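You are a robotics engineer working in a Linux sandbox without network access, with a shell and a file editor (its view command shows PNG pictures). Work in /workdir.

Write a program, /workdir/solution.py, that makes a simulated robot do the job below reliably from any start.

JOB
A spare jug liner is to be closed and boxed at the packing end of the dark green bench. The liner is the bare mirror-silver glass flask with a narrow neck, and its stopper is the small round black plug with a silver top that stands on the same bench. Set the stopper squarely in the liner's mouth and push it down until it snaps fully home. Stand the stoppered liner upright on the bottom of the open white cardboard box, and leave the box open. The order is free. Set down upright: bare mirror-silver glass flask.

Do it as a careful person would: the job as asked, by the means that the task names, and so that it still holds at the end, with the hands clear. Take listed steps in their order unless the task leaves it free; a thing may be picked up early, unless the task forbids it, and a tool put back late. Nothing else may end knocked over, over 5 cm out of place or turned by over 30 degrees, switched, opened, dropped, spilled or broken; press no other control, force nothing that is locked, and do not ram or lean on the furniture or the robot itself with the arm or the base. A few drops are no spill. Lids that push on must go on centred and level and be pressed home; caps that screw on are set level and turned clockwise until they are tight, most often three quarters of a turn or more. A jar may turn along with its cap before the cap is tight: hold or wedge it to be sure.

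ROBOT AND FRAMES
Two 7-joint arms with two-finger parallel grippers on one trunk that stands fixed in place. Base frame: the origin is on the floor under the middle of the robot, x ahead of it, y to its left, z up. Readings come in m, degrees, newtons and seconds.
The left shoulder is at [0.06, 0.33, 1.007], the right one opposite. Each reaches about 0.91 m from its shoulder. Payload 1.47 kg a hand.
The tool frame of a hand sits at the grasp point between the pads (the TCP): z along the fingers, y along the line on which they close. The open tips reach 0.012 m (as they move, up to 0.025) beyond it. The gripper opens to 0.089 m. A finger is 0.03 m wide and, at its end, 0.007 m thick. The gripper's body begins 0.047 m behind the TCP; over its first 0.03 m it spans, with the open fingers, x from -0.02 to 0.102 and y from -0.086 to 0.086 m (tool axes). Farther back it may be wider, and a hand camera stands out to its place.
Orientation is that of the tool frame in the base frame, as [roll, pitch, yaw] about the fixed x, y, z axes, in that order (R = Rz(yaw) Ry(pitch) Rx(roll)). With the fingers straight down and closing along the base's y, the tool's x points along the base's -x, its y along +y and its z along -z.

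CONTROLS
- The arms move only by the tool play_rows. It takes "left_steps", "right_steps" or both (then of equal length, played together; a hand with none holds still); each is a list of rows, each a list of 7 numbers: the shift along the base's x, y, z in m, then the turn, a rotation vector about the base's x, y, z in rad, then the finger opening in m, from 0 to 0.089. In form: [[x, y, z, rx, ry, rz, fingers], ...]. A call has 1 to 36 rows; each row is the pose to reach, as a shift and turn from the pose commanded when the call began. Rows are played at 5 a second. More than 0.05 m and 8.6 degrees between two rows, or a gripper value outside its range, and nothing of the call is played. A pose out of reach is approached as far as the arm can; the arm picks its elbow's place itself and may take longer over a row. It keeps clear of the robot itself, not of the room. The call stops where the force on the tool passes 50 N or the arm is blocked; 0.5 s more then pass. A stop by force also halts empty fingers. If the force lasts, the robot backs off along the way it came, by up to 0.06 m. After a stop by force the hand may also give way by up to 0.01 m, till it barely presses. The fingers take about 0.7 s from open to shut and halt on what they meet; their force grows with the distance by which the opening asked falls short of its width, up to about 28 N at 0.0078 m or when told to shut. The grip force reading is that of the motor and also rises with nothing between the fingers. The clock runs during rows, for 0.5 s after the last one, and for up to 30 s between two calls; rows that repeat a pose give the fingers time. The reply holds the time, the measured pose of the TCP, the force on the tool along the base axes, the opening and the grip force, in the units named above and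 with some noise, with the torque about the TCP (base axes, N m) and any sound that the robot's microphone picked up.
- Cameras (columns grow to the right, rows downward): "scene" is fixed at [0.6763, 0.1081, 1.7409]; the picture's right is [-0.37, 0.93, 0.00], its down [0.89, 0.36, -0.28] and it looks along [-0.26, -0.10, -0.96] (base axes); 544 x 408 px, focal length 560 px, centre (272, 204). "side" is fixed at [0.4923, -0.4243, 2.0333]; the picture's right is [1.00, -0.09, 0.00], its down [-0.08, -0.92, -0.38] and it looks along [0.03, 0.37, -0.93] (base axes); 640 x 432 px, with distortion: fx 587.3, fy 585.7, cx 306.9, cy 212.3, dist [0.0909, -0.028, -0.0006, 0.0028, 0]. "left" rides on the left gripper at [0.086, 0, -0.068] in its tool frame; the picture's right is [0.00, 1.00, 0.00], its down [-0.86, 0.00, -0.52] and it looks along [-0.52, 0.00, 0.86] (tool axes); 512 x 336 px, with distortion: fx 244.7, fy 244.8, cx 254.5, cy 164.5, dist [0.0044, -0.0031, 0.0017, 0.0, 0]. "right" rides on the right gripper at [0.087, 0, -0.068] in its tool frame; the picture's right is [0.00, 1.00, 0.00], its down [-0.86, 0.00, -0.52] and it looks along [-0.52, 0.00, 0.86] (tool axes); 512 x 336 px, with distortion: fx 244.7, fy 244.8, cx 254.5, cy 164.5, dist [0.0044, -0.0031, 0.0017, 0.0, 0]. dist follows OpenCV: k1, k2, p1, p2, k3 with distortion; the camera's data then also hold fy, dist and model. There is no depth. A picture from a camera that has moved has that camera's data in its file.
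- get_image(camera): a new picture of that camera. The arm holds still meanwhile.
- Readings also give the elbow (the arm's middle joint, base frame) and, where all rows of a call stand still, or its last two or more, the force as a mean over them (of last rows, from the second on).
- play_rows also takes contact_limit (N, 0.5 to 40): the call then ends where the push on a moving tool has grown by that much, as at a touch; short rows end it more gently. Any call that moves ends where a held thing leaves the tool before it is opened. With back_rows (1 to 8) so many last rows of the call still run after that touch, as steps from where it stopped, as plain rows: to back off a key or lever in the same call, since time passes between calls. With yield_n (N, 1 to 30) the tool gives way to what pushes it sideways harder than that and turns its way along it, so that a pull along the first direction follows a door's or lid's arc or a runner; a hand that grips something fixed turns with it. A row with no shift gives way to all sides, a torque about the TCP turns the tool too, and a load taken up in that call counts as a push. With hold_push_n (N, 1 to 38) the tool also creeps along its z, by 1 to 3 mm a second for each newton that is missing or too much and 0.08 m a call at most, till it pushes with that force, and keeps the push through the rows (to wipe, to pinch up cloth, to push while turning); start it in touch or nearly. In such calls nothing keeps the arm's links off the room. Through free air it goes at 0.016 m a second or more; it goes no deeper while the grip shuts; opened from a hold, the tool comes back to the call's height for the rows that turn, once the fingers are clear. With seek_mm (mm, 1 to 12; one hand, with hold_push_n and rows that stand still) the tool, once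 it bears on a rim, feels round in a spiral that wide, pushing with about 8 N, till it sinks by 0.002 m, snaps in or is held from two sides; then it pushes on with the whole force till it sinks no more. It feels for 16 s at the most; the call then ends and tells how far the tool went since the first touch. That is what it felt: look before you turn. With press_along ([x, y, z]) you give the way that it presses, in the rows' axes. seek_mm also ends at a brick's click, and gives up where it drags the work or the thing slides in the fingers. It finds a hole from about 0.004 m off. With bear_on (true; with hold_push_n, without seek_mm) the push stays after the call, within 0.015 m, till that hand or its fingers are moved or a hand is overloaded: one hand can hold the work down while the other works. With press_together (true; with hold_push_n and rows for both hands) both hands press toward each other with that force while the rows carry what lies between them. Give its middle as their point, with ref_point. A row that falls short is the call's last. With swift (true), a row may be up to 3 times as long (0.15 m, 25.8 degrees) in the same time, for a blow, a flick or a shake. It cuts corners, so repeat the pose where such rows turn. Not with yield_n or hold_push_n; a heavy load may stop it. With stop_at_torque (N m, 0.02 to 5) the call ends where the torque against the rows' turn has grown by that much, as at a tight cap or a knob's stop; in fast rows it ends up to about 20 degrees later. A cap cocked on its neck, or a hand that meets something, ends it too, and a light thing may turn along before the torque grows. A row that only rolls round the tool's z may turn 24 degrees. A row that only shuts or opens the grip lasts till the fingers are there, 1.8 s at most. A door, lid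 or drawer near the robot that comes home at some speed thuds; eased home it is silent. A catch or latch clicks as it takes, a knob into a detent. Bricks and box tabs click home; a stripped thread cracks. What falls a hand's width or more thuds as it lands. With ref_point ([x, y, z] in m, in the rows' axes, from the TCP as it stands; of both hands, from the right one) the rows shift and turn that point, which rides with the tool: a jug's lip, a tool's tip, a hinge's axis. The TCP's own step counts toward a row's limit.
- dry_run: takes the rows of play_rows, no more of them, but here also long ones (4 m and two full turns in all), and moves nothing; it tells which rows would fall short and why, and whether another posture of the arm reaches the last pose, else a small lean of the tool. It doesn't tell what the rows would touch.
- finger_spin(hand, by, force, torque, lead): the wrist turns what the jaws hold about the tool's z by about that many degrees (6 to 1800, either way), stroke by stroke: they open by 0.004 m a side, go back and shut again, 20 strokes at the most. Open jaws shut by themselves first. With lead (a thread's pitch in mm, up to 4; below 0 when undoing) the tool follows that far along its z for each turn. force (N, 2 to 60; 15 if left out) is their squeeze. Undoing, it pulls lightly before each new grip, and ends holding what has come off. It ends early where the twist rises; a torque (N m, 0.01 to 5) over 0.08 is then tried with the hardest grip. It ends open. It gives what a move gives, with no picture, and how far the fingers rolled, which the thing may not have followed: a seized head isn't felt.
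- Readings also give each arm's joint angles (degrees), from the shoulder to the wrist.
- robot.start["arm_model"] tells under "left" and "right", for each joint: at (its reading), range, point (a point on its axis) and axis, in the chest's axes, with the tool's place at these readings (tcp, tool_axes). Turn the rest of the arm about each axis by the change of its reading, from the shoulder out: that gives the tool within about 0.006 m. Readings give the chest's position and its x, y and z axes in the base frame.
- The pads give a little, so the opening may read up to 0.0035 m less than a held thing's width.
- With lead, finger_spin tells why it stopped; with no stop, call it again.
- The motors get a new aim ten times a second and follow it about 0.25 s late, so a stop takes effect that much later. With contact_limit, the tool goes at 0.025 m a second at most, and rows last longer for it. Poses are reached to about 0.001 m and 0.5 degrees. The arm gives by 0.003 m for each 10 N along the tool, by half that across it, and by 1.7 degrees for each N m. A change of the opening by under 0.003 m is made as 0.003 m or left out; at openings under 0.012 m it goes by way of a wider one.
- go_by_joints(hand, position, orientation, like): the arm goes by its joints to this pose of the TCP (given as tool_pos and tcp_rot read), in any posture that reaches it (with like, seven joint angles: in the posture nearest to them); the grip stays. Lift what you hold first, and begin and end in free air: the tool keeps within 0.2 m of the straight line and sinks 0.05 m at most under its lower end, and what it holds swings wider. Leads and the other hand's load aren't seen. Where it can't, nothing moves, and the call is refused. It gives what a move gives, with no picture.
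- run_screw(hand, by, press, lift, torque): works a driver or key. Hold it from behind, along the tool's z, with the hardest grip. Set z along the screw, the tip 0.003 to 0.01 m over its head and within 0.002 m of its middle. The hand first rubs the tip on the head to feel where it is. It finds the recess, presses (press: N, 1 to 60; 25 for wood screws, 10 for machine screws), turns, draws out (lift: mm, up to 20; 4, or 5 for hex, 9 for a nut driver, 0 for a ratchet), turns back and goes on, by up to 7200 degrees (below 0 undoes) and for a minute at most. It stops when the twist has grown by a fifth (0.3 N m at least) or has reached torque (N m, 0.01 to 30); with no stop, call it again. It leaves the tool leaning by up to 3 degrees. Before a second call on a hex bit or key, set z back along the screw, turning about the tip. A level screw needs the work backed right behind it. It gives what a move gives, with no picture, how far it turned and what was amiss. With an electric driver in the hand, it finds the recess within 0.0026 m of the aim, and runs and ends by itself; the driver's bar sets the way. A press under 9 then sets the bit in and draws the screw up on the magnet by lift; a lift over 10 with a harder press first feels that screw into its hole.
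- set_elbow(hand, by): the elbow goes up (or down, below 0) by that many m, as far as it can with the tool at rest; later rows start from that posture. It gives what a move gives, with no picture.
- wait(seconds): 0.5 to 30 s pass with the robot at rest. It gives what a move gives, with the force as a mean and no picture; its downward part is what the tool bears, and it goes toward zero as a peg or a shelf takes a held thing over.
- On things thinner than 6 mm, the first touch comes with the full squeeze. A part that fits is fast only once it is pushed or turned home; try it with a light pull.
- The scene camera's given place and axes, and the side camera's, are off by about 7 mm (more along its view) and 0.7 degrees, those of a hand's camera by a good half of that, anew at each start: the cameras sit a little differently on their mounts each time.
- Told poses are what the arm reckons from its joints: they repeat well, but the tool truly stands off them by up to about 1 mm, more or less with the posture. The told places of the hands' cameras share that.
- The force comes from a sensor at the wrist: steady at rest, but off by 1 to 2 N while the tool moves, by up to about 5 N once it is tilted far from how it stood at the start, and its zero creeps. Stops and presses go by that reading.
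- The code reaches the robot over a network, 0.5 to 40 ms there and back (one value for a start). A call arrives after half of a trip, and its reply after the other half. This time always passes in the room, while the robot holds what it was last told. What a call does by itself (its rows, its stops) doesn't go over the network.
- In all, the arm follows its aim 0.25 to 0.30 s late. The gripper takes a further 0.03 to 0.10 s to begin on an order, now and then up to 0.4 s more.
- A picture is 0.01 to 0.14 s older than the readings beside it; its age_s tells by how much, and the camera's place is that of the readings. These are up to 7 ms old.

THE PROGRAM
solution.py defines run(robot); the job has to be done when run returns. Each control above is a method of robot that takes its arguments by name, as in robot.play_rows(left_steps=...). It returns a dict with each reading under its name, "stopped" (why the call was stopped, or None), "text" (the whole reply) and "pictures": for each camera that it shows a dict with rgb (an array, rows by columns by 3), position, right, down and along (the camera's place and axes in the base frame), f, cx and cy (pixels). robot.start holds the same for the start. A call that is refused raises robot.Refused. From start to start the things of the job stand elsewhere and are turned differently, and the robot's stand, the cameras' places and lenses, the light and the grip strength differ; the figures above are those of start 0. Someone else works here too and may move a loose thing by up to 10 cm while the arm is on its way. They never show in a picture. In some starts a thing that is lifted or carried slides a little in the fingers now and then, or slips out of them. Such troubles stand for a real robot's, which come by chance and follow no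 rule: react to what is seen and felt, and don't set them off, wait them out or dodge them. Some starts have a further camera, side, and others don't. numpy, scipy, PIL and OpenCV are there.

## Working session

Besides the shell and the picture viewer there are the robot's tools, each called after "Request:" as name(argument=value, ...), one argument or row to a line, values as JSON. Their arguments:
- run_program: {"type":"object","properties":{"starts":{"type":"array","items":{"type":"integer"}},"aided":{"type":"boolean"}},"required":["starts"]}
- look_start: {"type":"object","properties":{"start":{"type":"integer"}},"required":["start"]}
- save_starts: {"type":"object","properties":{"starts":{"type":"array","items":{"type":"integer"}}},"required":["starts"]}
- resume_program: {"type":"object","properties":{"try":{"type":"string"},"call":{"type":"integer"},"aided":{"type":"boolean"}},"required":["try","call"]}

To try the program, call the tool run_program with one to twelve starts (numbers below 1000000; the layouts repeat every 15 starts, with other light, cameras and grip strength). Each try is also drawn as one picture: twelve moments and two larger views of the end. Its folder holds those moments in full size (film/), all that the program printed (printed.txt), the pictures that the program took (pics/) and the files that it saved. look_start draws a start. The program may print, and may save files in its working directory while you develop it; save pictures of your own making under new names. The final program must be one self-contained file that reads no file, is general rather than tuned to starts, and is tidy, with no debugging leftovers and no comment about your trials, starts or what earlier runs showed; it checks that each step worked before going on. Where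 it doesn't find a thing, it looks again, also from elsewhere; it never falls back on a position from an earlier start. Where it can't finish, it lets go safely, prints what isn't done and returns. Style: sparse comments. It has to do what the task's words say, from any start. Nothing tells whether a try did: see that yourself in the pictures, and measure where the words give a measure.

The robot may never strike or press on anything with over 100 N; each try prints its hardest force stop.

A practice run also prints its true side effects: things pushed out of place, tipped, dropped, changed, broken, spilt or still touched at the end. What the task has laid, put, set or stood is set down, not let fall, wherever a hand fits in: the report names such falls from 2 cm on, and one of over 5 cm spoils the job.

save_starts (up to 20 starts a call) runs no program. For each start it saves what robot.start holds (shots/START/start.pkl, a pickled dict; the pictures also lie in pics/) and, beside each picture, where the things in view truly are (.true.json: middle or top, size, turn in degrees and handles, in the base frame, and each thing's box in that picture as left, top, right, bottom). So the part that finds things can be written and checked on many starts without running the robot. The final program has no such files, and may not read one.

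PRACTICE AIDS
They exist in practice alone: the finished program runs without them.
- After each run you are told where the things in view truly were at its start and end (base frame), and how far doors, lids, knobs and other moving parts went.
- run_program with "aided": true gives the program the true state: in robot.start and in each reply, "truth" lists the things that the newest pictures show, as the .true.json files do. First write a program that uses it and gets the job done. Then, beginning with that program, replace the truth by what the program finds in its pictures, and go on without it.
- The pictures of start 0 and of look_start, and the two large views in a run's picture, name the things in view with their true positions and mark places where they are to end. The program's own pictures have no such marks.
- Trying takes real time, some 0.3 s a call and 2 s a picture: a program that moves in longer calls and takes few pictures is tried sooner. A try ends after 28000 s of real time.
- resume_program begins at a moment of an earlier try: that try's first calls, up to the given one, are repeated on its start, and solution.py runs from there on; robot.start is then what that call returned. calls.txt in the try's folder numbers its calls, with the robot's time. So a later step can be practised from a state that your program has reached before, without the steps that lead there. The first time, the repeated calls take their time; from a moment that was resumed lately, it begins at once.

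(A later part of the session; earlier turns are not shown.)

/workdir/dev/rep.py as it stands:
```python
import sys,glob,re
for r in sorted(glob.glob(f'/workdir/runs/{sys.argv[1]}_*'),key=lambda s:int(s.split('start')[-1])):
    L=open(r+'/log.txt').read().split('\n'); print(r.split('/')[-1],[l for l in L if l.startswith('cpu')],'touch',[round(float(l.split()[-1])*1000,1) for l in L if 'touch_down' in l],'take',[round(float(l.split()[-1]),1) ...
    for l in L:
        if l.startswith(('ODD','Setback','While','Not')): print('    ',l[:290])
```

View /workdir/runs/026_start20/film.png

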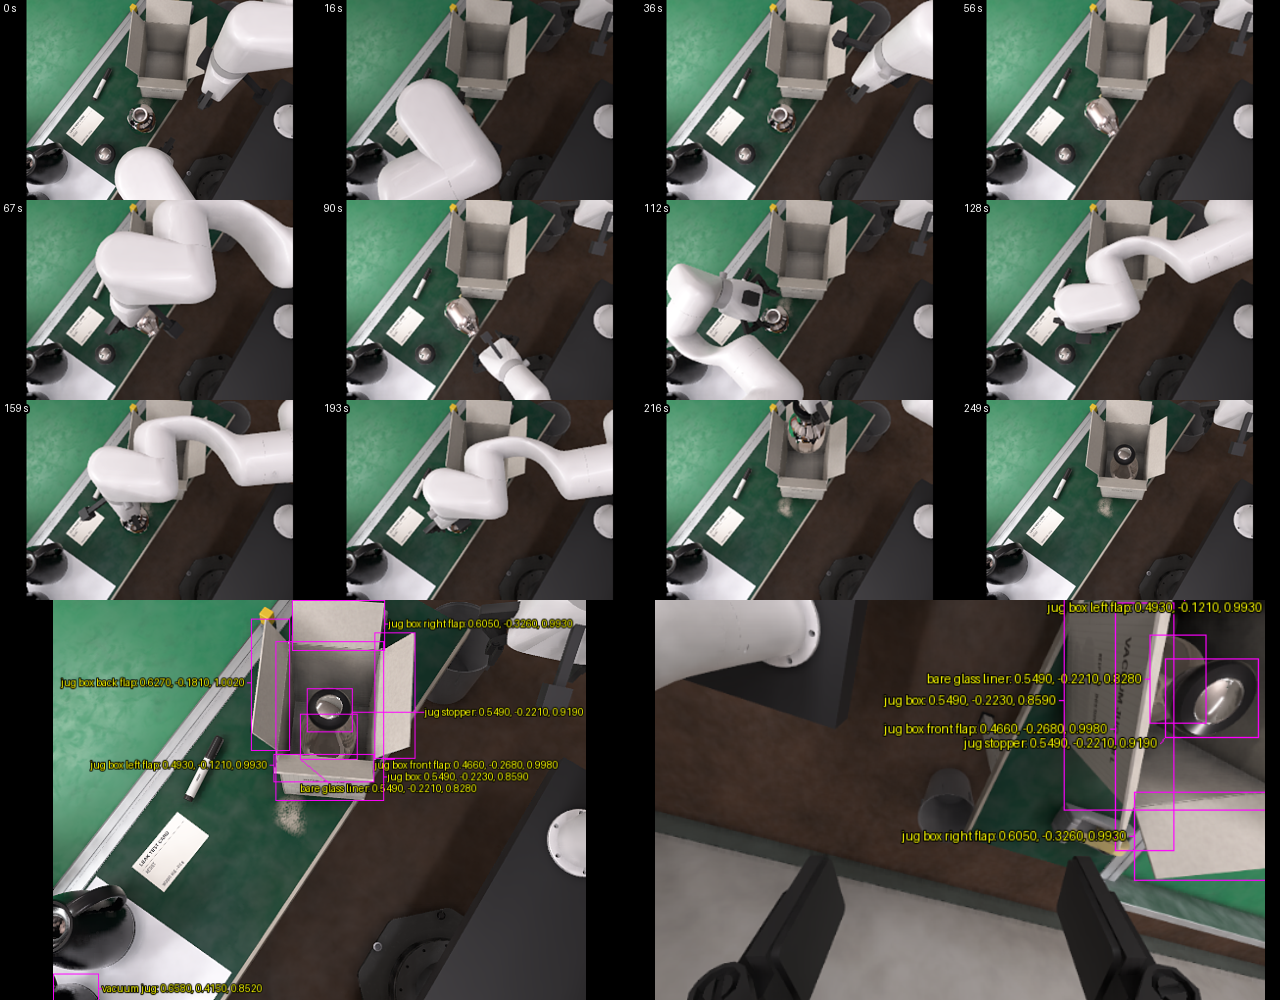

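Request:
run_program(
  starts=[30,31,32,33,34,35,36,37,38,39,40,41],
  aided=true,
)

```text
start 30: the program ran to its end; ended at 181 s after 98 calls; force stops 0; side effects: none; picture: runs/027_start30/film.png
truly, at the start (base frame, m): bare glass liner middle [0.611, 0.119, 0.825], turned -22.0 degrees; gift box top [0.606, -0.138, 0.753], turned 128.0 degrees; jug box back flap middle [0.536, -0.193, 1.002], turned to 25.0 degrees (shut -90.0, open 35.0); jug box right flap middle [0.534, -0.046, 0.993], turned to 40.0 degrees (shut -90.0, open 40.0); jug box front flap middle [0.68, -0.08, 0.998], turned to 35.0 degrees (shut -90.0, open 35.0); jug box left flap middle [0.678, -0.23, 0.993], turned to 40.0 degrees (shut -90.0, open 40.0); jug box middle [0.606, -0.138, 0.859], turned 128.0 degrees; jug stopper middle [0.6, 0.24, 0.777], turned -90.0 degrees; silicone seal ring middle [0.748, 0.381, 0.922], turned -127.0 degrees; vacuum jug middle [0.743, 0.366, 0.852], turned 70.0 degrees
truly, at the end (base frame, m): bare glass liner middle [0.605, -0.138, 0.828], turned 18.0 degrees; gift box top [0.606, -0.138, 0.753], turned 128.0 degrees; jug box back flap middle [0.536, -0.193, 1.002], turned to 25.0 degrees (shut -90.0, open 35.0); jug box right flap middle [0.534, -0.046, 0.993], turned to 40.0 degrees (shut -90.0, open 40.0); jug box left flap middle [0.678, -0.23, 0.993], turned to 40.0 degrees (shut -90.0, open 40.0); jug stopper middle [0.605, -0.138, 0.919], turned -40.0 degrees
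truly, parts that move: jug box back flap turns from -90 (shut) to 35 (open) degrees: 25 at the start, 25 to 25 on the way, 25 at the end; jug box right flap turns from -90 (shut) to 40 (open) degrees: 40 at the start, 40 to 40 on the way, 40 at the end; jug box front flap turns from -90 (shut) to 35 (open) degrees: 35 at the start, 35 to 35 on the way, 35 at the end; jug box left flap turns from -90 (shut) to 40 (open) degrees: 40 at the start, 40 to 40 on the way, 40 at the end
Done: the stoppered liner stands upright in the open box.

start 31: the program ran to its end; ended at 252 s after 134 calls; force stops 0; side effects: none; picture: runs/027_start31/film.png
truly, at the start (base frame, m): bare glass liner middle [0.608, 0.018, 0.825], turned -176.0 degrees; gift box top [0.693, -0.263, 0.753], turned -120.0 degrees; jug box front flap middle [0.611, -0.216, 0.998], turned to 35.0 degrees (shut -90.0, open 35.0); jug box right flap middle [0.635, -0.364, 0.993], turned to 40.0 degrees (shut -90.0, open 40.0); jug stopper middle [0.6, 0.14, 0.777], turned -90.0 degrees; jug box left flap middle [0.751, -0.162, 0.993], turned to 40.0 degrees (shut -90.0, open 40.0); silicone seal ring middle [0.748, 0.281, 0.922], turned -127.0 degrees; jug box middle [0.693, -0.263, 0.859], turned -120.0 degrees
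truly, at the end (base frame, m): bare glass liner middle [0.694, -0.264, 0.828], turned 164.0 degrees; gift box top [0.693, -0.263, 0.753], turned -120.0 degrees; jug box front flap middle [0.611, -0.216, 0.998], turned to 35.0 degrees (shut -90.0, open 35.0); jug box right flap middle [0.635, -0.364, 0.993], turned to 40.0 degrees (shut -90.0, open 40.0); jug stopper middle [0.694, -0.264, 0.919], turned -75.0 degrees; silicone seal ring middle [0.699, 0.428, 0.923], turned 50.0 degrees
truly, parts that move: jug box front flap turns from -90 (shut) to 35 (open) degrees: 35 at the start, 35 to 35 on the way, 35 at the end; jug box right flap turns from -90 (shut) to 40 (open) degrees: 40 at the start, 40 to 40 on the way, 40 at the end; jug box left flap turns from -90 (shut) to 40 (open) degrees: 40 at the start, 40 to 40 on the way, 40 at the end; jug box back flap turns from -90 (shut) to 35 (open) degrees: 25 at the start, 25 to 25 on the way, 25 at the end
Setback: a thing is not where it was seen before.
Done: the stoppered liner stands upright in the open box.

start 32: the program ran to its end; ended at 169 s after 92 calls; force stops 0; side effects: none; picture: runs/027_start32/film.png
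truly, at the start (base frame, m): bare glass liner middle [0.552, 0.036, 0.825], turned -81.0 degrees; gift box top [0.685, -0.228, 0.753], turned 160.0 degrees; jug box right flap middle [0.575, -0.189, 0.993], turned to 40.0 degrees (shut -90.0, open 40.0); jug box back flap middle [0.655, -0.312, 1.002], turned to 25.0 degrees (shut -90.0, open 35.0); jug box front flap middle [0.717, -0.139, 0.998], turned to 35.0 degrees (shut -90.0, open 35.0); jug stopper middle [0.6, 0.24, 0.777], turned -90.0 degrees; jug box middle [0.685, -0.228, 0.859], turned 160.0 degrees; jug box left flap middle [0.795, -0.267, 0.993], turned to 40.0 degrees (shut -90.0, open 40.0); vacuum jug middle [0.743, 0.366, 0.852], turned 70.0 degrees; vacuum jug's liner middle [0.748, 0.381, 0.844], turned -127.0 degrees; leak test card middle [0.73, 0.2, 0.75], turned -93.0 degrees
truly, at the end (base frame, m): bare glass liner middle [0.686, -0.228, 0.828], turned 147.0 degrees; jug box right flap middle [0.575, -0.189, 0.993], turned to 40.0 degrees (shut -90.0, open 40.0); jug box back flap middle [0.655, -0.312, 1.002], turned to 25.0 degrees (shut -90.0, open 35.0); jug stopper middle [0.686, -0.228, 0.919], turned 127.0 degrees
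truly, parts that move: jug box right flap turns from -90 (shut) to 40 (open) degrees: 40 at the start, 40 to 40 on the way, 40 at the end; jug box back flap turns from -90 (shut) to 35 (open) degrees: 25 at the start, 25 to 25 on the way, 25 at the end; jug box front flap turns from -90 (shut) to 35 (open) degrees: 35 at the start, 35 to 35 on the way, 35 at the end; jug box left flap turns from -90 (shut) to 40 (open) degrees: 40 at the start, 40 to 40 on the way, 40 at the end
Done: the stoppered liner stands upright in the open box.

start 33: the program ran to its end; ended at 165 s after 93 calls; force stops 0; side effects: none; picture: runs/027_start33/film.png
truly, at the start (base frame, m): bare glass liner middle [0.576, 0.051, 0.825], turned -152.0 degrees; gift box top [0.596, -0.22, 0.753], turned -74.0 degrees; jug box front flap middle [0.505, -0.246, 0.998], turned to 35.0 degrees (shut -90.0, open 35.0); jug box left flap middle [0.564, -0.108, 0.993], turned to 40.0 degrees (shut -90.0, open 40.0); jug box back flap middle [0.681, -0.196, 1.002], turned to 25.0 degrees (shut -90.0, open 35.0); jug box right flap middle [0.628, -0.332, 0.993], turned to 40.0 degrees (shut -90.0, open 40.0); jug stopper middle [0.6, 0.19, 0.777], turned -90.0 degrees; jug box middle [0.596, -0.22, 0.859], turned -74.0 degrees; silicone seal ring middle [0.748, 0.331, 0.922], turned -127.0 degrees; vacuum jug middle [0.743, 0.316, 0.852], turned 70.0 degrees; silicone seal ring middle [0.699, 0.478, 0.923], turned 50.0 degrees; vacuum jug's liner middle [0.748, 0.331, 0.844], turned -127.0 degrees
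truly, at the end (base frame, m): bare glass liner middle [0.596, -0.222, 0.828], turned -117.0 degrees; jug box front flap middle [0.506, -0.246, 0.998], turned to 35.0 degrees (shut -90.0, open 35.0); jug box right flap middle [0.628, -0.332, 0.993], turned to 40.0 degrees (shut -90.0, open 40.0); jug box left flap middle [0.564, -0.108, 0.993], turned to 40.0 degrees (shut -90.0, open 40.0); jug stopper middle [0.596, -0.222, 0.919], turned -69.0 degrees; jug box back flap middle [0.681, -0.196, 1.002], turned to 25.0 degrees (shut -90.0, open 35.0); jug box middle [0.596, -0.22, 0.859], turned -74.0 degrees
truly, parts that move: jug box front flap turns from -90 (shut) to 35 (open) degrees: 35 at the start, 35 to 35 on the way, 35 at the end; jug box left flap turns from -90 (shut) to 40 (open) degrees: 40 at the start, 40 to 40 on the way, 40 at the end; jug box back flap turns from -90 (shut) to 35 (open) degrees: 25 at the start, 25 to 25 on the way, 25 at the end; jug box right flap turns from -90 (shut) to 40 (open) degrees: 40 at the start, 40 to 40 on the way, 40 at the end
Done: the stoppered liner stands upright in the open box.

start 34: the program ran to its end; ended at 182 s after 97 calls; force stops 0; side effects: none; picture: runs/027_start34/film.png
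truly, at the start (base frame, m): bare glass liner middle [0.565, 0.014, 0.825], turned 3.0 degrees; gift box top [0.538, -0.24, 0.753], turned -70.0 degrees; jug box left flap middle [0.498, -0.131, 0.993], turned to 40.0 degrees (shut -90.0, open 40.0); jug box front flap middle [0.45, -0.272, 0.998], turned to 35.0 degrees (shut -90.0, open 35.0); jug box back flap middle [0.621, -0.21, 1.002], turned to 25.0 degrees (shut -90.0, open 35.0); jug stopper middle [0.55, 0.19, 0.777], turned -90.0 degrees; jug box right flap middle [0.578, -0.35, 0.993], turned to 40.0 degrees (shut -90.0, open 40.0); jug box middle [0.538, -0.24, 0.859], turned -70.0 degrees; silicone seal ring middle [0.698, 0.331, 0.922], turned -127.0 degrees; vacuum jug middle [0.693, 0.316, 0.852], turned 70.0 degrees; vacuum jug's liner middle [0.698, 0.331, 0.844], turned -127.0 degrees; leak test card middle [0.68, 0.15, 0.75], turned -93.0 degrees; silicone seal ring middle [0.649, 0.478, 0.923], turned 50.0 degrees; vacuum jug middle [0.658, 0.465, 0.852], turned 125.0 degrees; jug base middle [0.698, 0.331, 0.759], turned 70.0 degrees; vacuum jug's liner middle [0.649, 0.478, 0.845], turned 50.0 degrees
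truly, at the end (base frame, m): bare glass liner middle [0.538, -0.237, 0.828], turned 114.0 degrees; gift box top [0.538, -0.24, 0.753], turned -70.0 degrees; jug box front flap middle [0.45, -0.272, 0.998], turned to 35.0 degrees (shut -90.0, open 35.0); jug box right flap middle [0.578, -0.35, 0.993], turned to 40.0 degrees (shut -90.0, open 40.0); jug box left flap middle [0.498, -0.131, 0.993], turned to 40.0 degrees (shut -90.0, open 40.0); jug stopper middle [0.538, -0.237, 0.919], turned 20.0 degrees; jug box back flap middle [0.621, -0.21, 1.002], turned to 25.0 degrees (shut -90.0, open 35.0); jug box middle [0.538, -0.24, 0.859], turned -70.0 degrees; silicone seal ring middle [0.649, 0.478, 0.923], turned 50.0 degrees; silicone seal ring middle [0.698, 0.331, 0.922], turned -127.0 degrees
truly, parts that move: jug box left flap turns from -90 (shut) to 40 (open) degrees: 40 at the start, 40 to 40 on the way, 40 at the end; jug box front flap turns from -90 (shut) to 35 (open) degrees: 35 at the start, 35 to 35 on the way, 35 at the end; jug box back flap turns from -90 (shut) to 35 (open) degrees: 25 at the start, 25 to 25 on the way, 25 at the end; jug box right flap turns from -90 (shut) to 40 (open) degrees: 40 at the start, 40 to 40 on the way, 40 at the end
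Done: the stoppered liner stands upright in the open box.

start 35: the simulator could not run this start; take another

start 36: the program ran to its end; ended at 116 s after 68 calls; force stops 0; side effects: liner tipped; picture: runs/027_start36/film.png
truly, at the start (base frame, m): bare glass liner middle [0.6, 0.027, 0.825], turned -144.0 degrees; gift box top [0.619, -0.216, 0.753], turned -67.0 degrees; jug box front flap middle [0.533, -0.254, 0.998], turned to 35.0 degrees (shut -90.0, open 35.0); jug box left flap middle [0.572, -0.109, 0.993], turned to 40.0 degrees (shut -90.0, open 40.0); jug box back flap middle [0.7, -0.181, 1.002], turned to 25.0 degrees (shut -90.0, open 35.0); jug box middle [0.619, -0.216, 0.859], turned -67.0 degrees; jug box right flap middle [0.665, -0.323, 0.993], turned to 40.0 degrees (shut -90.0, open 40.0); jug stopper middle [0.55, 0.24, 0.777], turned -90.0 degrees; silicone seal ring middle [0.698, 0.381, 0.922], turned -127.0 degrees; vacuum jug middle [0.693, 0.366, 0.852], turned 70.0 degrees; vacuum jug's liner middle [0.698, 0.381, 0.844], turned -127.0 degrees; tape dispenser middle [0.67, -0.38, 0.786], turned 0.0 degrees; silicone seal ring middle [0.649, 0.528, 0.923], turned 50.0 degrees; leak test card middle [0.68, 0.2, 0.75], turned -93.0 degrees; vacuum jug middle [0.658, 0.515, 0.852], turned 125.0 degrees; marker pen middle [0.72, 0.04, 0.759], turned -80.0 degrees
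truly, at the end (base frame, m): bare glass liner middle [0.565, 0.024, 0.796], turned -116.0 degrees; gift box top [0.619, -0.216, 0.753], turned -67.0 degrees; jug box front flap middle [0.533, -0.254, 0.998], turned to 35.0 degrees (shut -90.0, open 35.0); jug box left flap middle [0.572, -0.109, 0.993], turned to 40.0 degrees (shut -90.0, open 40.0); jug box right flap middle [0.665, -0.323, 0.993], turned to 40.0 degrees (shut -90.0, open 40.0); jug box back flap middle [0.7, -0.181, 1.002], turned to 25.0 degrees (shut -90.0, open 35.0); jug stopper middle [0.55, 0.24, 0.777], turned -90.0 degrees; silicone seal ring middle [0.698, 0.381, 0.922], turned -127.0 degrees; jug box middle [0.619, -0.216, 0.859], turned -67.0 degrees; silicone seal ring middle [0.649, 0.528, 0.923], turned 50.0 degrees
truly, parts that move: jug box front flap turns from -90 (shut) to 35 (open) degrees: 35 at the start, 35 to 35 on the way, 35 at the end; jug box left flap turns from -90 (shut) to 40 (open) degrees: 40 at the start, 40 to 40 on the way, 40 at the end; jug box back flap turns from -90 (shut) to 35 (open) degrees: 25 at the start, 25 to 25 on the way, 25 at the end; jug box right flap turns from -90 (shut) to 40 (open) degrees: 40 at the start, 40 to 40 on the way, 40 at the end
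Setback: a thing is not where it was seen before.
Setback: the left hand has no clear way.
Setback: no hand has room to stand the liner up.
Setback: dev limit.
Setback: dev limit.
Setback: dev limit.
Setback: dev limit.
Not done: the liner is not stoppered and not standing in the box (dev limit).

start 37: the program ran to its end; ended at 165 s after 93 calls; force stops 0; side effects: none; picture: runs/027_start37/film.png
truly, at the start (base frame, m): bare glass liner middle [0.608, -0.06, 0.825], turned 50.0 degrees; gift box top [0.597, -0.315, 0.753], turned -14.0 degrees; jug box left flap middle [0.484, -0.287, 0.993], turned to 40.0 degrees (shut -90.0, open 40.0); jug box back flap middle [0.619, -0.229, 1.002], turned to 25.0 degrees (shut -90.0, open 35.0); jug box front flap middle [0.574, -0.406, 0.998], turned to 35.0 degrees (shut -90.0, open 35.0); jug box middle [0.597, -0.315, 0.859], turned -14.0 degrees; jug box right flap middle [0.71, -0.344, 0.993], turned to 40.0 degrees (shut -90.0, open 40.0); jug stopper middle [0.6, 0.14, 0.777], turned -90.0 degrees
truly, at the end (base frame, m): bare glass liner middle [0.597, -0.314, 0.828], turned 41.0 degrees; gift box top [0.597, -0.315, 0.753], turned -14.0 degrees; jug box left flap middle [0.484, -0.287, 0.993], turned to 40.0 degrees (shut -90.0, open 40.0); jug box front flap middle [0.574, -0.406, 0.998], turned to 35.0 degrees (shut -90.0, open 35.0); jug box back flap middle [0.619, -0.229, 1.002], turned to 25.0 degrees (shut -90.0, open 35.0); jug stopper middle [0.597, -0.314, 0.919], turned -100.0 degrees; jug box middle [0.597, -0.315, 0.859], turned -14.0 degrees; jug box right flap middle [0.71, -0.344, 0.993], turned to 40.0 degrees (shut -90.0, open 40.0); silicone seal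 ring middle [0.699, 0.428, 0.923], turned 50.0 degrees
truly, parts that move: jug box left flap turns from -90 (shut) to 40 (open) degrees: 40 at the start, 40 to 40 on the way, 40 at the end; jug box back flap turns from -90 (shut) to 35 (open) degrees: 25 at the start, 25 to 25 on the way, 25 at the end; jug box front flap turns from -90 (shut) to 35 (open) degrees: 35 at the start, 35 to 35 on the way, 35 at the end; jug box right flap turns from -90 (shut) to 40 (open) degrees: 40 at the start, 40 to 40 on the way, 40 at the end
Done: the stoppered liner stands upright in the open box.

start 38: the program ran to its end; ended at 169 s after 93 calls; force stops 0; side effects: none; picture: runs/027_start38/film.png
truly, at the start (base frame, m): bare glass liner middle [0.583, 0.077, 0.825], turned 167.0 degrees; gift box top [0.729, -0.223, 0.753], turned 99.0 degrees; jug box back flap middle [0.641, -0.237, 1.002], turned to 25.0 degrees (shut -90.0, open 35.0); jug box right flap middle [0.711, -0.108, 0.993], turned to 40.0 degrees (shut -90.0, open 40.0); jug box middle [0.729, -0.223, 0.859], turned 99.0 degrees; jug box left flap middle [0.747, -0.338, 0.993], turned to 40.0 degrees (shut -90.0, open 40.0); jug box front flap middle [0.822, -0.208, 0.998], turned to 35.0 degrees (shut -90.0, open 35.0); jug stopper middle [0.6, 0.24, 0.777], turned -90.0 degrees
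truly, at the end (base frame, m): bare glass liner middle [0.719, -0.216, 0.828], turned 33.0 degrees; gift box top [0.729, -0.223, 0.753], turned 99.0 degrees; jug box back flap middle [0.641, -0.237, 1.002], turned to 25.0 degrees (shut -90.0, open 35.0); jug box left flap middle [0.747, -0.338, 0.993], turned to 40.0 degrees (shut -90.0, open 40.0)
truly, parts that move: jug box back flap turns from -90 (shut) to 35 (open) degrees: 25 at the start, 25 to 25 on the way, 25 at the end; jug box right flap turns from -90 (shut) to 40 (open) degrees: 40 at the start, 40 to 40 on the way, 40 at the end; jug box left flap turns from -90 (shut) to 40 (open) degrees: 40 at the start, 40 to 40 on the way, 40 at the end; jug box front flap turns from -90 (shut) to 35 (open) degrees: 35 at the start, 35 to 35 on the way, 35 at the end
Done: the stoppered liner stands upright in the open box.

start 39: the program ran to its end; ended at 178 s after 92 calls; force stops 0; side effects: none; picture: runs/027_start39/film.png
truly, at the start (base frame, m): bare glass liner middle [0.553, 0.019, 0.825], turned -6.0 degrees; gift box top [0.675, -0.176, 0.753], turned -72.0 degrees; jug box front flap middle [0.585, -0.205, 0.998], turned to 35.0 degrees (shut -90.0, open 35.0); jug box left flap middle [0.639, -0.065, 0.993], turned to 40.0 degrees (shut -90.0, open 40.0); jug box right flap middle [0.711, -0.287, 0.993], turned to 40.0 degrees (shut -90.0, open 40.0); jug box middle [0.675, -0.176, 0.859], turned -72.0 degrees; jug stopper middle [0.6, 0.24, 0.777], turned -90.0 degrees; jug box back flap middle [0.759, -0.149, 1.002], turned to 25.0 degrees (shut -90.0, open 35.0); silicone seal ring middle [0.748, 0.381, 0.922], turned -127.0 degrees; vacuum jug middle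 [0.743, 0.366, 0.852], turned 70.0 degrees; leak test card middle [0.73, 0.2, 0.75], turned -93.0 degrees; vacuum jug's liner middle [0.748, 0.381, 0.844], turned -127.0 degrees; tape dispenser middle [0.72, -0.38, 0.786], turned 0.0 degrees
truly, at the end (base frame, m): bare glass liner middle [0.675, -0.174, 0.828], turned 93.0 degrees; jug box front flap middle [0.585, -0.205, 0.998], turned to 35.0 degrees (shut -90.0, open 35.0); jug box right flap middle [0.711, -0.287, 0.993], turned to 40.0 degrees (shut -90.0, open 40.0); jug box left flap middle [0.639, -0.065, 0.993], turned to 40.0 degrees (shut -90.0, open 40.0); jug stopper middle [0.675, -0.174, 0.919], turned 15.0 degrees
truly, parts that move: jug box front flap turns from -90 (shut) to 35 (open) degrees: 35 at the start, 35 to 35 on the way, 35 at the end; jug box left flap turns from -90 (shut) to 40 (open) degrees: 40 at the start, 40 to 40 on the way, 40 at the end; jug box right flap turns from -90 (shut) to 40 (open) degrees: 40 at the start, 40 to 40 on the way, 40 at the end; jug box back flap turns from -90 (shut) to 35 (open) degrees: 25 at the start, 25 to 25 on the way, 25 at the end
Done: the stoppered liner stands upright in the open box.

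start 40: the program ran to its end; ended at 137 s after 80 calls; force stops 0; side effects: liner tipped; picture: runs/027_start40/film.png
truly, at the start (base frame, m): bare glass liner middle [0.592, 0.069, 0.825], turned -108.0 degrees; gift box top [0.702, -0.226, 0.753], turned -22.0 degrees; jug box left flap middle [0.594, -0.183, 0.993], turned to 40.0 degrees (shut -90.0, open 40.0); jug box back flap middle [0.735, -0.144, 1.002], turned to 25.0 degrees (shut -90.0, open 35.0); jug box front flap middle [0.668, -0.314, 0.998], turned to 35.0 degrees (shut -90.0, open 35.0); jug box middle [0.702, -0.226, 0.859], turned -22.0 degrees; jug stopper middle [0.6, 0.24, 0.777], turned -90.0 degrees; jug box right flap middle [0.811, -0.269, 0.993], turned to 40.0 degrees (shut -90.0, open 40.0); silicone seal ring middle [0.748, 0.381, 0.922], turned -127.0 degrees; vacuum jug middle [0.743, 0.366, 0.852], turned 70.0 degrees; vacuum jug's liner middle [0.748, 0.381, 0.844], turned -127.0 degrees; leak test card middle [0.73, 0.2, 0.75], turned -93.0 degrees
truly, at the end (base frame, m): bare glass liner middle [0.692, 0.154, 0.796], turned -88.0 degrees; gift box top [0.702, -0.226, 0.753], turned -22.0 degrees; jug box left flap middle [0.594, -0.183, 0.993], turned to 40.0 degrees (shut -90.0, open 40.0); jug box front flap middle [0.668, -0.314, 0.998], turned to 35.0 degrees (shut -90.0, open 35.0)
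truly, parts that move: jug box left flap turns from -90 (shut) to 40 (open) degrees: 40 at the start, 40 to 40 on the way, 40 at the end; jug box back flap turns from -90 (shut) to 35 (open) degrees: 25 at the start, 25 to 25 on the way, 25 at the end; jug box front flap turns from -90 (shut) to 35 (open) degrees: 35 at the start, 35 to 35 on the way, 35 at the end; jug box right flap turns from -90 (shut) to 40 (open) degrees: 40 at the start, 40 to 40 on the way, 40 at the end
Setback: a thing is not where it was seen before.
Setback: no hand has room to stand the liner up.
Setback: no hand has room to stand the liner up.
Setback: dev limit.
Setback: dev limit.
Setback: dev limit.
Setback: dev limit.
Not done: the liner is not stoppered and not standing in the box (dev limit).

start 41: the program ran to its end; ended at 253 s after 137 calls; force stops 0; side effects: none; picture: runs/027_start41/film.png
truly, at the start (base frame, m): bare glass liner middle [0.546, -0.02, 0.825], turned 167.0 degrees; gift box top [0.646, -0.279, 0.753], turned 81.0 degrees; jug box back flap middle [0.558, -0.265, 1.002], turned to 25.0 degrees (shut -90.0, open 35.0); jug box right flap middle [0.665, -0.164, 0.993], turned to 40.0 degrees (shut -90.0, open 40.0); jug box left flap middle [0.627, -0.394, 0.993], turned to 40.0 degrees (shut -90.0, open 40.0); jug box middle [0.646, -0.279, 0.859], turned 81.0 degrees; jug box front flap middle [0.739, -0.294, 0.998], turned to 35.0 degrees (shut -90.0, open 35.0); jug stopper middle [0.6, 0.19, 0.777], turned -90.0 degrees
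truly, at the end (base frame, m): bare glass liner middle [0.651, -0.282, 0.828], turned 45.0 degrees; gift box top [0.646, -0.279, 0.753], turned 81.0 degrees; jug box back flap middle [0.558, -0.265, 1.002], turned to 25.0 degrees (shut -90.0, open 35.0); jug box left flap middle [0.627, -0.394, 0.993], turned to 40.0 degrees (shut -90.0, open 40.0); jug stopper middle [0.651, -0.282, 0.919], turned 178.0 degrees; jug box right flap middle [0.665, -0.164, 0.993], turned to 40.0 degrees (shut -90.0, open 40.0); jug box front flap middle [0.739, -0.294, 0.998], turned to 35.0 degrees (shut -90.0, open 35.0); jug box middle [0.646, -0.279, 0.859], turned 81.0 degrees
truly, parts that move: jug box back flap turns from -90 (shut) to 35 (open) degrees: 25 at the start, 25 to 25 on the way, 25 at the end; jug box right flap turns from -90 (shut) to 40 (open) degrees: 40 at the start, 40 to 40 on the way, 40 at the end; jug box left flap turns from -90 (shut) to 40 (open) degrees: 40 at the start, 40 to 40 on the way, 40 at the end; jug box front flap turns from -90 (shut) to 35 (open) degrees: 35 at the start, 35 to 35 on the way, 35 at the end
Setback: a thing is not where it was seen before.
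Done: the stoppered liner stands upright in the open box.
```

```bash
cd /workdir; rm -rf runs/027_start35; python dev/rep.py 027 | cut -c1-215; for s in 36 40; do grep -n "search\|righting\|find_edge\|Setback\|call" runs/027_start$s/log.txt | cut -c1-200 | sed -n 6,24p; done
```

```text
027_start30 ['cpu 13.970356861'] touch [23.0, 11.5, 12.9] take [0.4, 3.0] press ['True'] free ['l25', 'l26', 'l26', 'r18', 'r18', 'r18'] minsup 0.24 [0.62, 0.74, 0.79]
     ODD 40 75.0 jug stopper [0.599, 0.24, 0.792] [0.622, 0.107, 0.978] tilt 0 yaw -90.0 -80.0 L [0.5992, 0.2404, 0.8114] [0.6223, 0.1067, 1.0042] R [0.3304, -0.3303, 1.1504] [0.3303, -0.3304, 1.1505] [-0.    -0.   
027_start31 ['cpu 20.242120499'] touch [12.1, 10.8, 12.7] take [0.7, 0.8, 3.2] press ['True'] free ['l27', 'l24', 'l24', 'l26', 'l30', 'l30', 'r18', 'r18', 'r18'] minsup 0.08 [0.55, 0.78, 0.65, 0.76]
     ODD 30 53.9 bare glass liner [0.608, 0.018, 0.825] [0.558, -0.048, 0.796] tilt 90 yaw -176.0 150.0 L [0.6313, 0.0295, 0.9816] [0.6189, 0.165, 0.8705] R [0.3304, -0.3297, 1.1499] [0.3304, -0.3296, 1.1499] [0.231
     Setback: a thing is not where it was seen before.
     ODD 83 151.4 jug stopper [0.572, -0.026, 0.985] [0.564, -0.039, 0.952] tilt 0 yaw -65.0 -65.0 L [0.5724, -0.0249, 1.0048] [0.5645, -0.0386, 0.9749] R [0.3301, -0.3296, 1.1496] [0.3301, -0.3295, 1.1496] [ 0.001 
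027_start32 ['cpu 11.91294373'] touch [10.9, 12.9] take [0.7, 2.8] press ['True'] free ['l26', 'l26', 'l27', 'r18', 'r17', 'r17'] minsup 0.63 [0.58, 0.66, 0.78]
027_start33 ['cpu 12.885438919'] touch [10.7, 12.6] take [0.4, 2.8] press ['True'] free ['l30', 'l26', 'l29', 'r17', 'r15', 'r15'] minsup 0.62 [0.45, 0.78, 0.78]
027_start34 ['cpu 12.062586666'] touch [11.0, 13.1] take [0.5, 2.8] press ['True'] free ['l25', 'l30', 'l30', 'r18', 'r16', 'r16'] minsup 0.62 [0.73, 0.8, 0.69]
027_start36 ['cpu 14.409906634'] touch [] take [] press [] free ['l28'] minsup 0.18 [0.49, 0.36, 0.47]
     ODD 22 40.9 bare glass liner [0.6, 0.027, 0.825] [0.575, 0.019, 0.799] tilt 101 yaw -144.0 -113.0 L [0.4647, 0.1777, 1.0582] [0.5989, 0.0254, 0.9651] R [0.3301, -0.3298, 1.15] [0.3302, -0.3299, 1.1499] [0.243 0
     Setback: a thing is not where it was seen before.
     ODD 24 42.0 bare glass liner [0.574, 0.018, 0.799] [0.565, 0.024, 0.796] tilt 90 yaw -114.0 -116.0 L [0.5989, 0.0254, 0.9651] [0.5988, 0.0256, 0.9653] R [0.3302, -0.3299, 1.1499] [0.3302, -0.3298, 1.1499] [-0.0
     Setback: the left hand has no clear way.
     Setback: no hand has room to stand the liner up.
     Setback: dev limit.
     Setback: dev limit.
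     Setback: dev limit.
     Setback: dev limit.
     Not done: the liner is not stoppered and not standing in the box (dev limit).
027_start37 ['cpu 12.483132014'] touch [10.9, 11.9] take [0.5, 3.1] press ['True'] free ['l29', 'l29', 'l29', 'r15', 'r15', 'r15'] minsup 0.67 [0.37, 0.66, 0.77]
027_start38 ['cpu 12.913593431'] touch [9.7, 12.9] take [0.6, 2.8] press ['True'] free ['l30', 'l29', 'l30', 'r18', 'r19', 'r19'] minsup 0.33 [0.66, 0.65, 0.64]
     ODD 86 155.4 jug stopper [0.727, -0.221, 0.919] [0.719, -0.216, 0.919] tilt 0 yaw 119.0 119.0 L [0.3296, 0.3299, 1.1499] [0.3295, 0.33, 1.1499] R [0.7275, -0.2212, 0.9377] [0.7277, -0.221, 0.9374] [ 0.383 -0.56
027_start39 ['cpu 13.584591759'] touch [12.3, 12.4] take [0.5, 2.5] press ['True'] free ['l28', 'l26', 'l26', 'r16', 'r14', 'r14'] minsup 0.4 [0.6, 0.79, 0.61]
     ODD 39 68.0 jug stopper [0.599, 0.24, 0.792] [0.563, 0.039, 0.983] tilt 16 yaw -90.0 -82.0 L [0.5992, 0.2403, 0.8107] [0.5602, 0.0338, 1.0042] R [0.3298, -0.3302, 1.1502] [0.3298, -0.3303, 1.1502] [-0.005 -0.  
027_start40 ['cpu 13.77937738'] touch [14.9] take [0.6] press [] free ['l27', 'l27', 'l27'] minsup 0.09 [0.64, 0.77, 0.61]
     ODD 27 50.4 bare glass liner [0.592, 0.069, 0.825] [0.692, 0.154, 0.796] tilt 90 yaw -108.0 -88.0 L [0.6095, 0.0881, 0.9816] [0.6009, 0.2426, 0.8562] R [0.3296, -0.3298, 1.1496] [0.3296, -0.3297, 1.1496] [0.285
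     ODD 37 64.5 jug stopper [0.599, 0.24, 0.792] [0.603, 0.081, 0.978] tilt 0 yaw -90.0 -97.0 L [0.5994, 0.2399, 0.8111] [0.6028, 0.081, 1.0042] R [0.3296, -0.3298, 1.1496] [0.3296, -0.3298, 1.1496] [0.    0.    0.
     Setback: a thing is not where it was seen before.
     Setback: no hand has room to stand the liner up.
     Setback: no hand has room to stand the liner up.
     Setback: dev limit.
     Setback: dev limit.
     Setback: dev limit.
     Setback: dev limit.
     Not done: the liner is not stoppered and not standing in the box (dev limit).
027_start41 ['cpu 19.418439211'] touch [11.3, 10.8, 12.5] take [0.4, 0.5, 2.5] press ['True'] free ['l30', 'l30', 'l30', 'l30', 'l30', 'l30', 'r18', 'r16', 'r16'] minsup 0.17 [0.7, 0.72, 0.8, 0.52]
     ODD 31 55.3 bare glass liner [0.546, -0.02, 0.825] [0.555, -0.047, 0.796] tilt 90 yaw 167.0 -170.0 L [0.5652, -0.0031, 0.9812] [0.6261, 0.2116, 0.8706] R [0.3305, -0.3299, 1.1497] [0.3304, -0.3299, 1.1497] [0.2
     Setback: a thing is not where it was seen before.
12:[20] search [[0.385, 0.0, 0.55, 0.236], [0.18, 0.0, 0.606, 0.034], [0.175, 0.0, 0.702, 0.458]]
17:Setback: a thing is not where it was seen before.
23:[40] search [[0.516, 28.0, 0.62, -0.215], [0.349, 28.0, 0.585, -0.235], [0.34, 22.0, 0.52, 0.09]]
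25:[40] find_edge 0.45999999999999996
27:[40] search [[0.25, 0.0, 0.702, 0.39], [0.151, 0.0, 0.512, 0.168], [0.144, 0.0, 0.668, 0.364]]
28:[40] search [[0.223, 0.0, 0.678, 0.406], [0.178, 0.0, 0.758, 0.426], [0.175, 0.0, 0.718, 0.416]]
29:[40] search [[0.538, 34.0, 0.64, -0.004], [0.474, 16.0, 0.48, 0.056], [0.434, 14.0, 0.5, 0.092]]
30:[40] search [[0.384, 0.0, 0.55, 0.236], [0.181, 0.0, 0.692, 0.448], [0.173, 0.0, 0.55, 0.048]]
31:[40] plan_righting ('left', array([  0.6367,  -0.0028,   0.796 , 160.    ,  -0.    ]), array([  0.5376,   0.0333,   0.9005, 205.    , -90.    ]))
34:[42] plan_righting ('left', array([  0.6366,  -0.0043,   0.796 , 155.8004,  -0.    ]), array([  0.5404,   0.0389,   0.9005, 200.8004, -90.    ]))
35:Setback: the left hand has no clear way.
40:[58] search [[0.514, 28.0, 0.61, -0.22], [0.341, 22.0, 0.51, 0.095], [0.337, 6.0, 0.63, -0.185]]
42:[58] find_edge 0.45999999999999996
44:[58] search [[0.264, 0.0, 0.702, 0.39], [0.155, 0.0, 0.514, 0.172], [0.137, 0.0, 0.668, 0.364]]
45:[58] search [[0.225, 0.0, 0.678, 0.406], [0.174, 0.0, 0.732, 0.412], [0.153, 0.0, 0.77, 0.428]]
46:[58] search [[0.544, 33.0, 0.644, -0.016], [0.469, 16.0, 0.48, 0.056], [0.437, 14.0, 0.5, 0.092]]
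47:[58] search [[0.388, 0.0, 0.55, 0.236], [0.184, 0.0, 0.702, 0.458], [0.173, 0.0, 0.55, 0.048]]
48:Setback: no hand has room to stand the liner up.
49:Setback: dev limit.
12:[19] search [[0.397, 0.0, 0.6, 0.24], [0.181, 0.0, 0.612, 0.054], [0.148, 0.0, 0.592, 0.09]]
49:Setback: a thing is not where it was seen before.
52:[50] search [[0.527, 40.0, 0.705, -0.23], [0.336, 23.0, 0.695, 0.02], [0.335, 40.0, 0.68, -0.285]]
54:[50] find_edge 0.508
56:[50] search [[0.241, 0.0, 0.726, 0.42], [0.186, 0.0, 0.754, 0.39], [0.142, 0.0, 0.834, 0.444]]
57:[50] search [[0.491, 1.0, 0.768, 0.168], [0.406, 35.0, 0.776, 0.128], [0.4, 18.0, 0.628, 0.152]]
58:   call 52 92.6 play_rows None stopped in row 14 (left hand): the force on the tool changed by as much as was asked; the commanded pose now l
60:Setback: no hand has room to stand the liner up.
65:[70] search [[0.525, 40.0, 0.705, -0.235], [0.36, 40.0, 0.71, -0.195], [0.334, 8.0, 0.81, 0.47]]
67:[70] find_edge 0.508
69:[70] search [[0.206, 0.0, 0.75, 0.382], [0.169, 0.0, 0.592, 0.162], [0.135, 0.0, 0.636, 0.212]]
70:[70] search [[0.19, 0.0, 0.754, 0.398], [0.153, 0.0, 0.836, 0.44], [0.124, 0.0, 0.65, 0.396]]
71:[70] search [[0.51, 1.0, 0.772, 0.164], [0.419, 18.0, 0.616, 0.152], [0.396, 35.0, 0.776, 0.124]]
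72:[70] search [[0.385, 0.0, 0.6, 0.24], [0.166, 0.0, 0.718, 0.166], [0.155, 0.0, 0.57, 0.02]]
73:Setback: no hand has room to stand the liner up.
74:Setback: dev limit.
75:Setback: dev limit.
76:Setback: dev limit.
77:Setback: dev limit.
```

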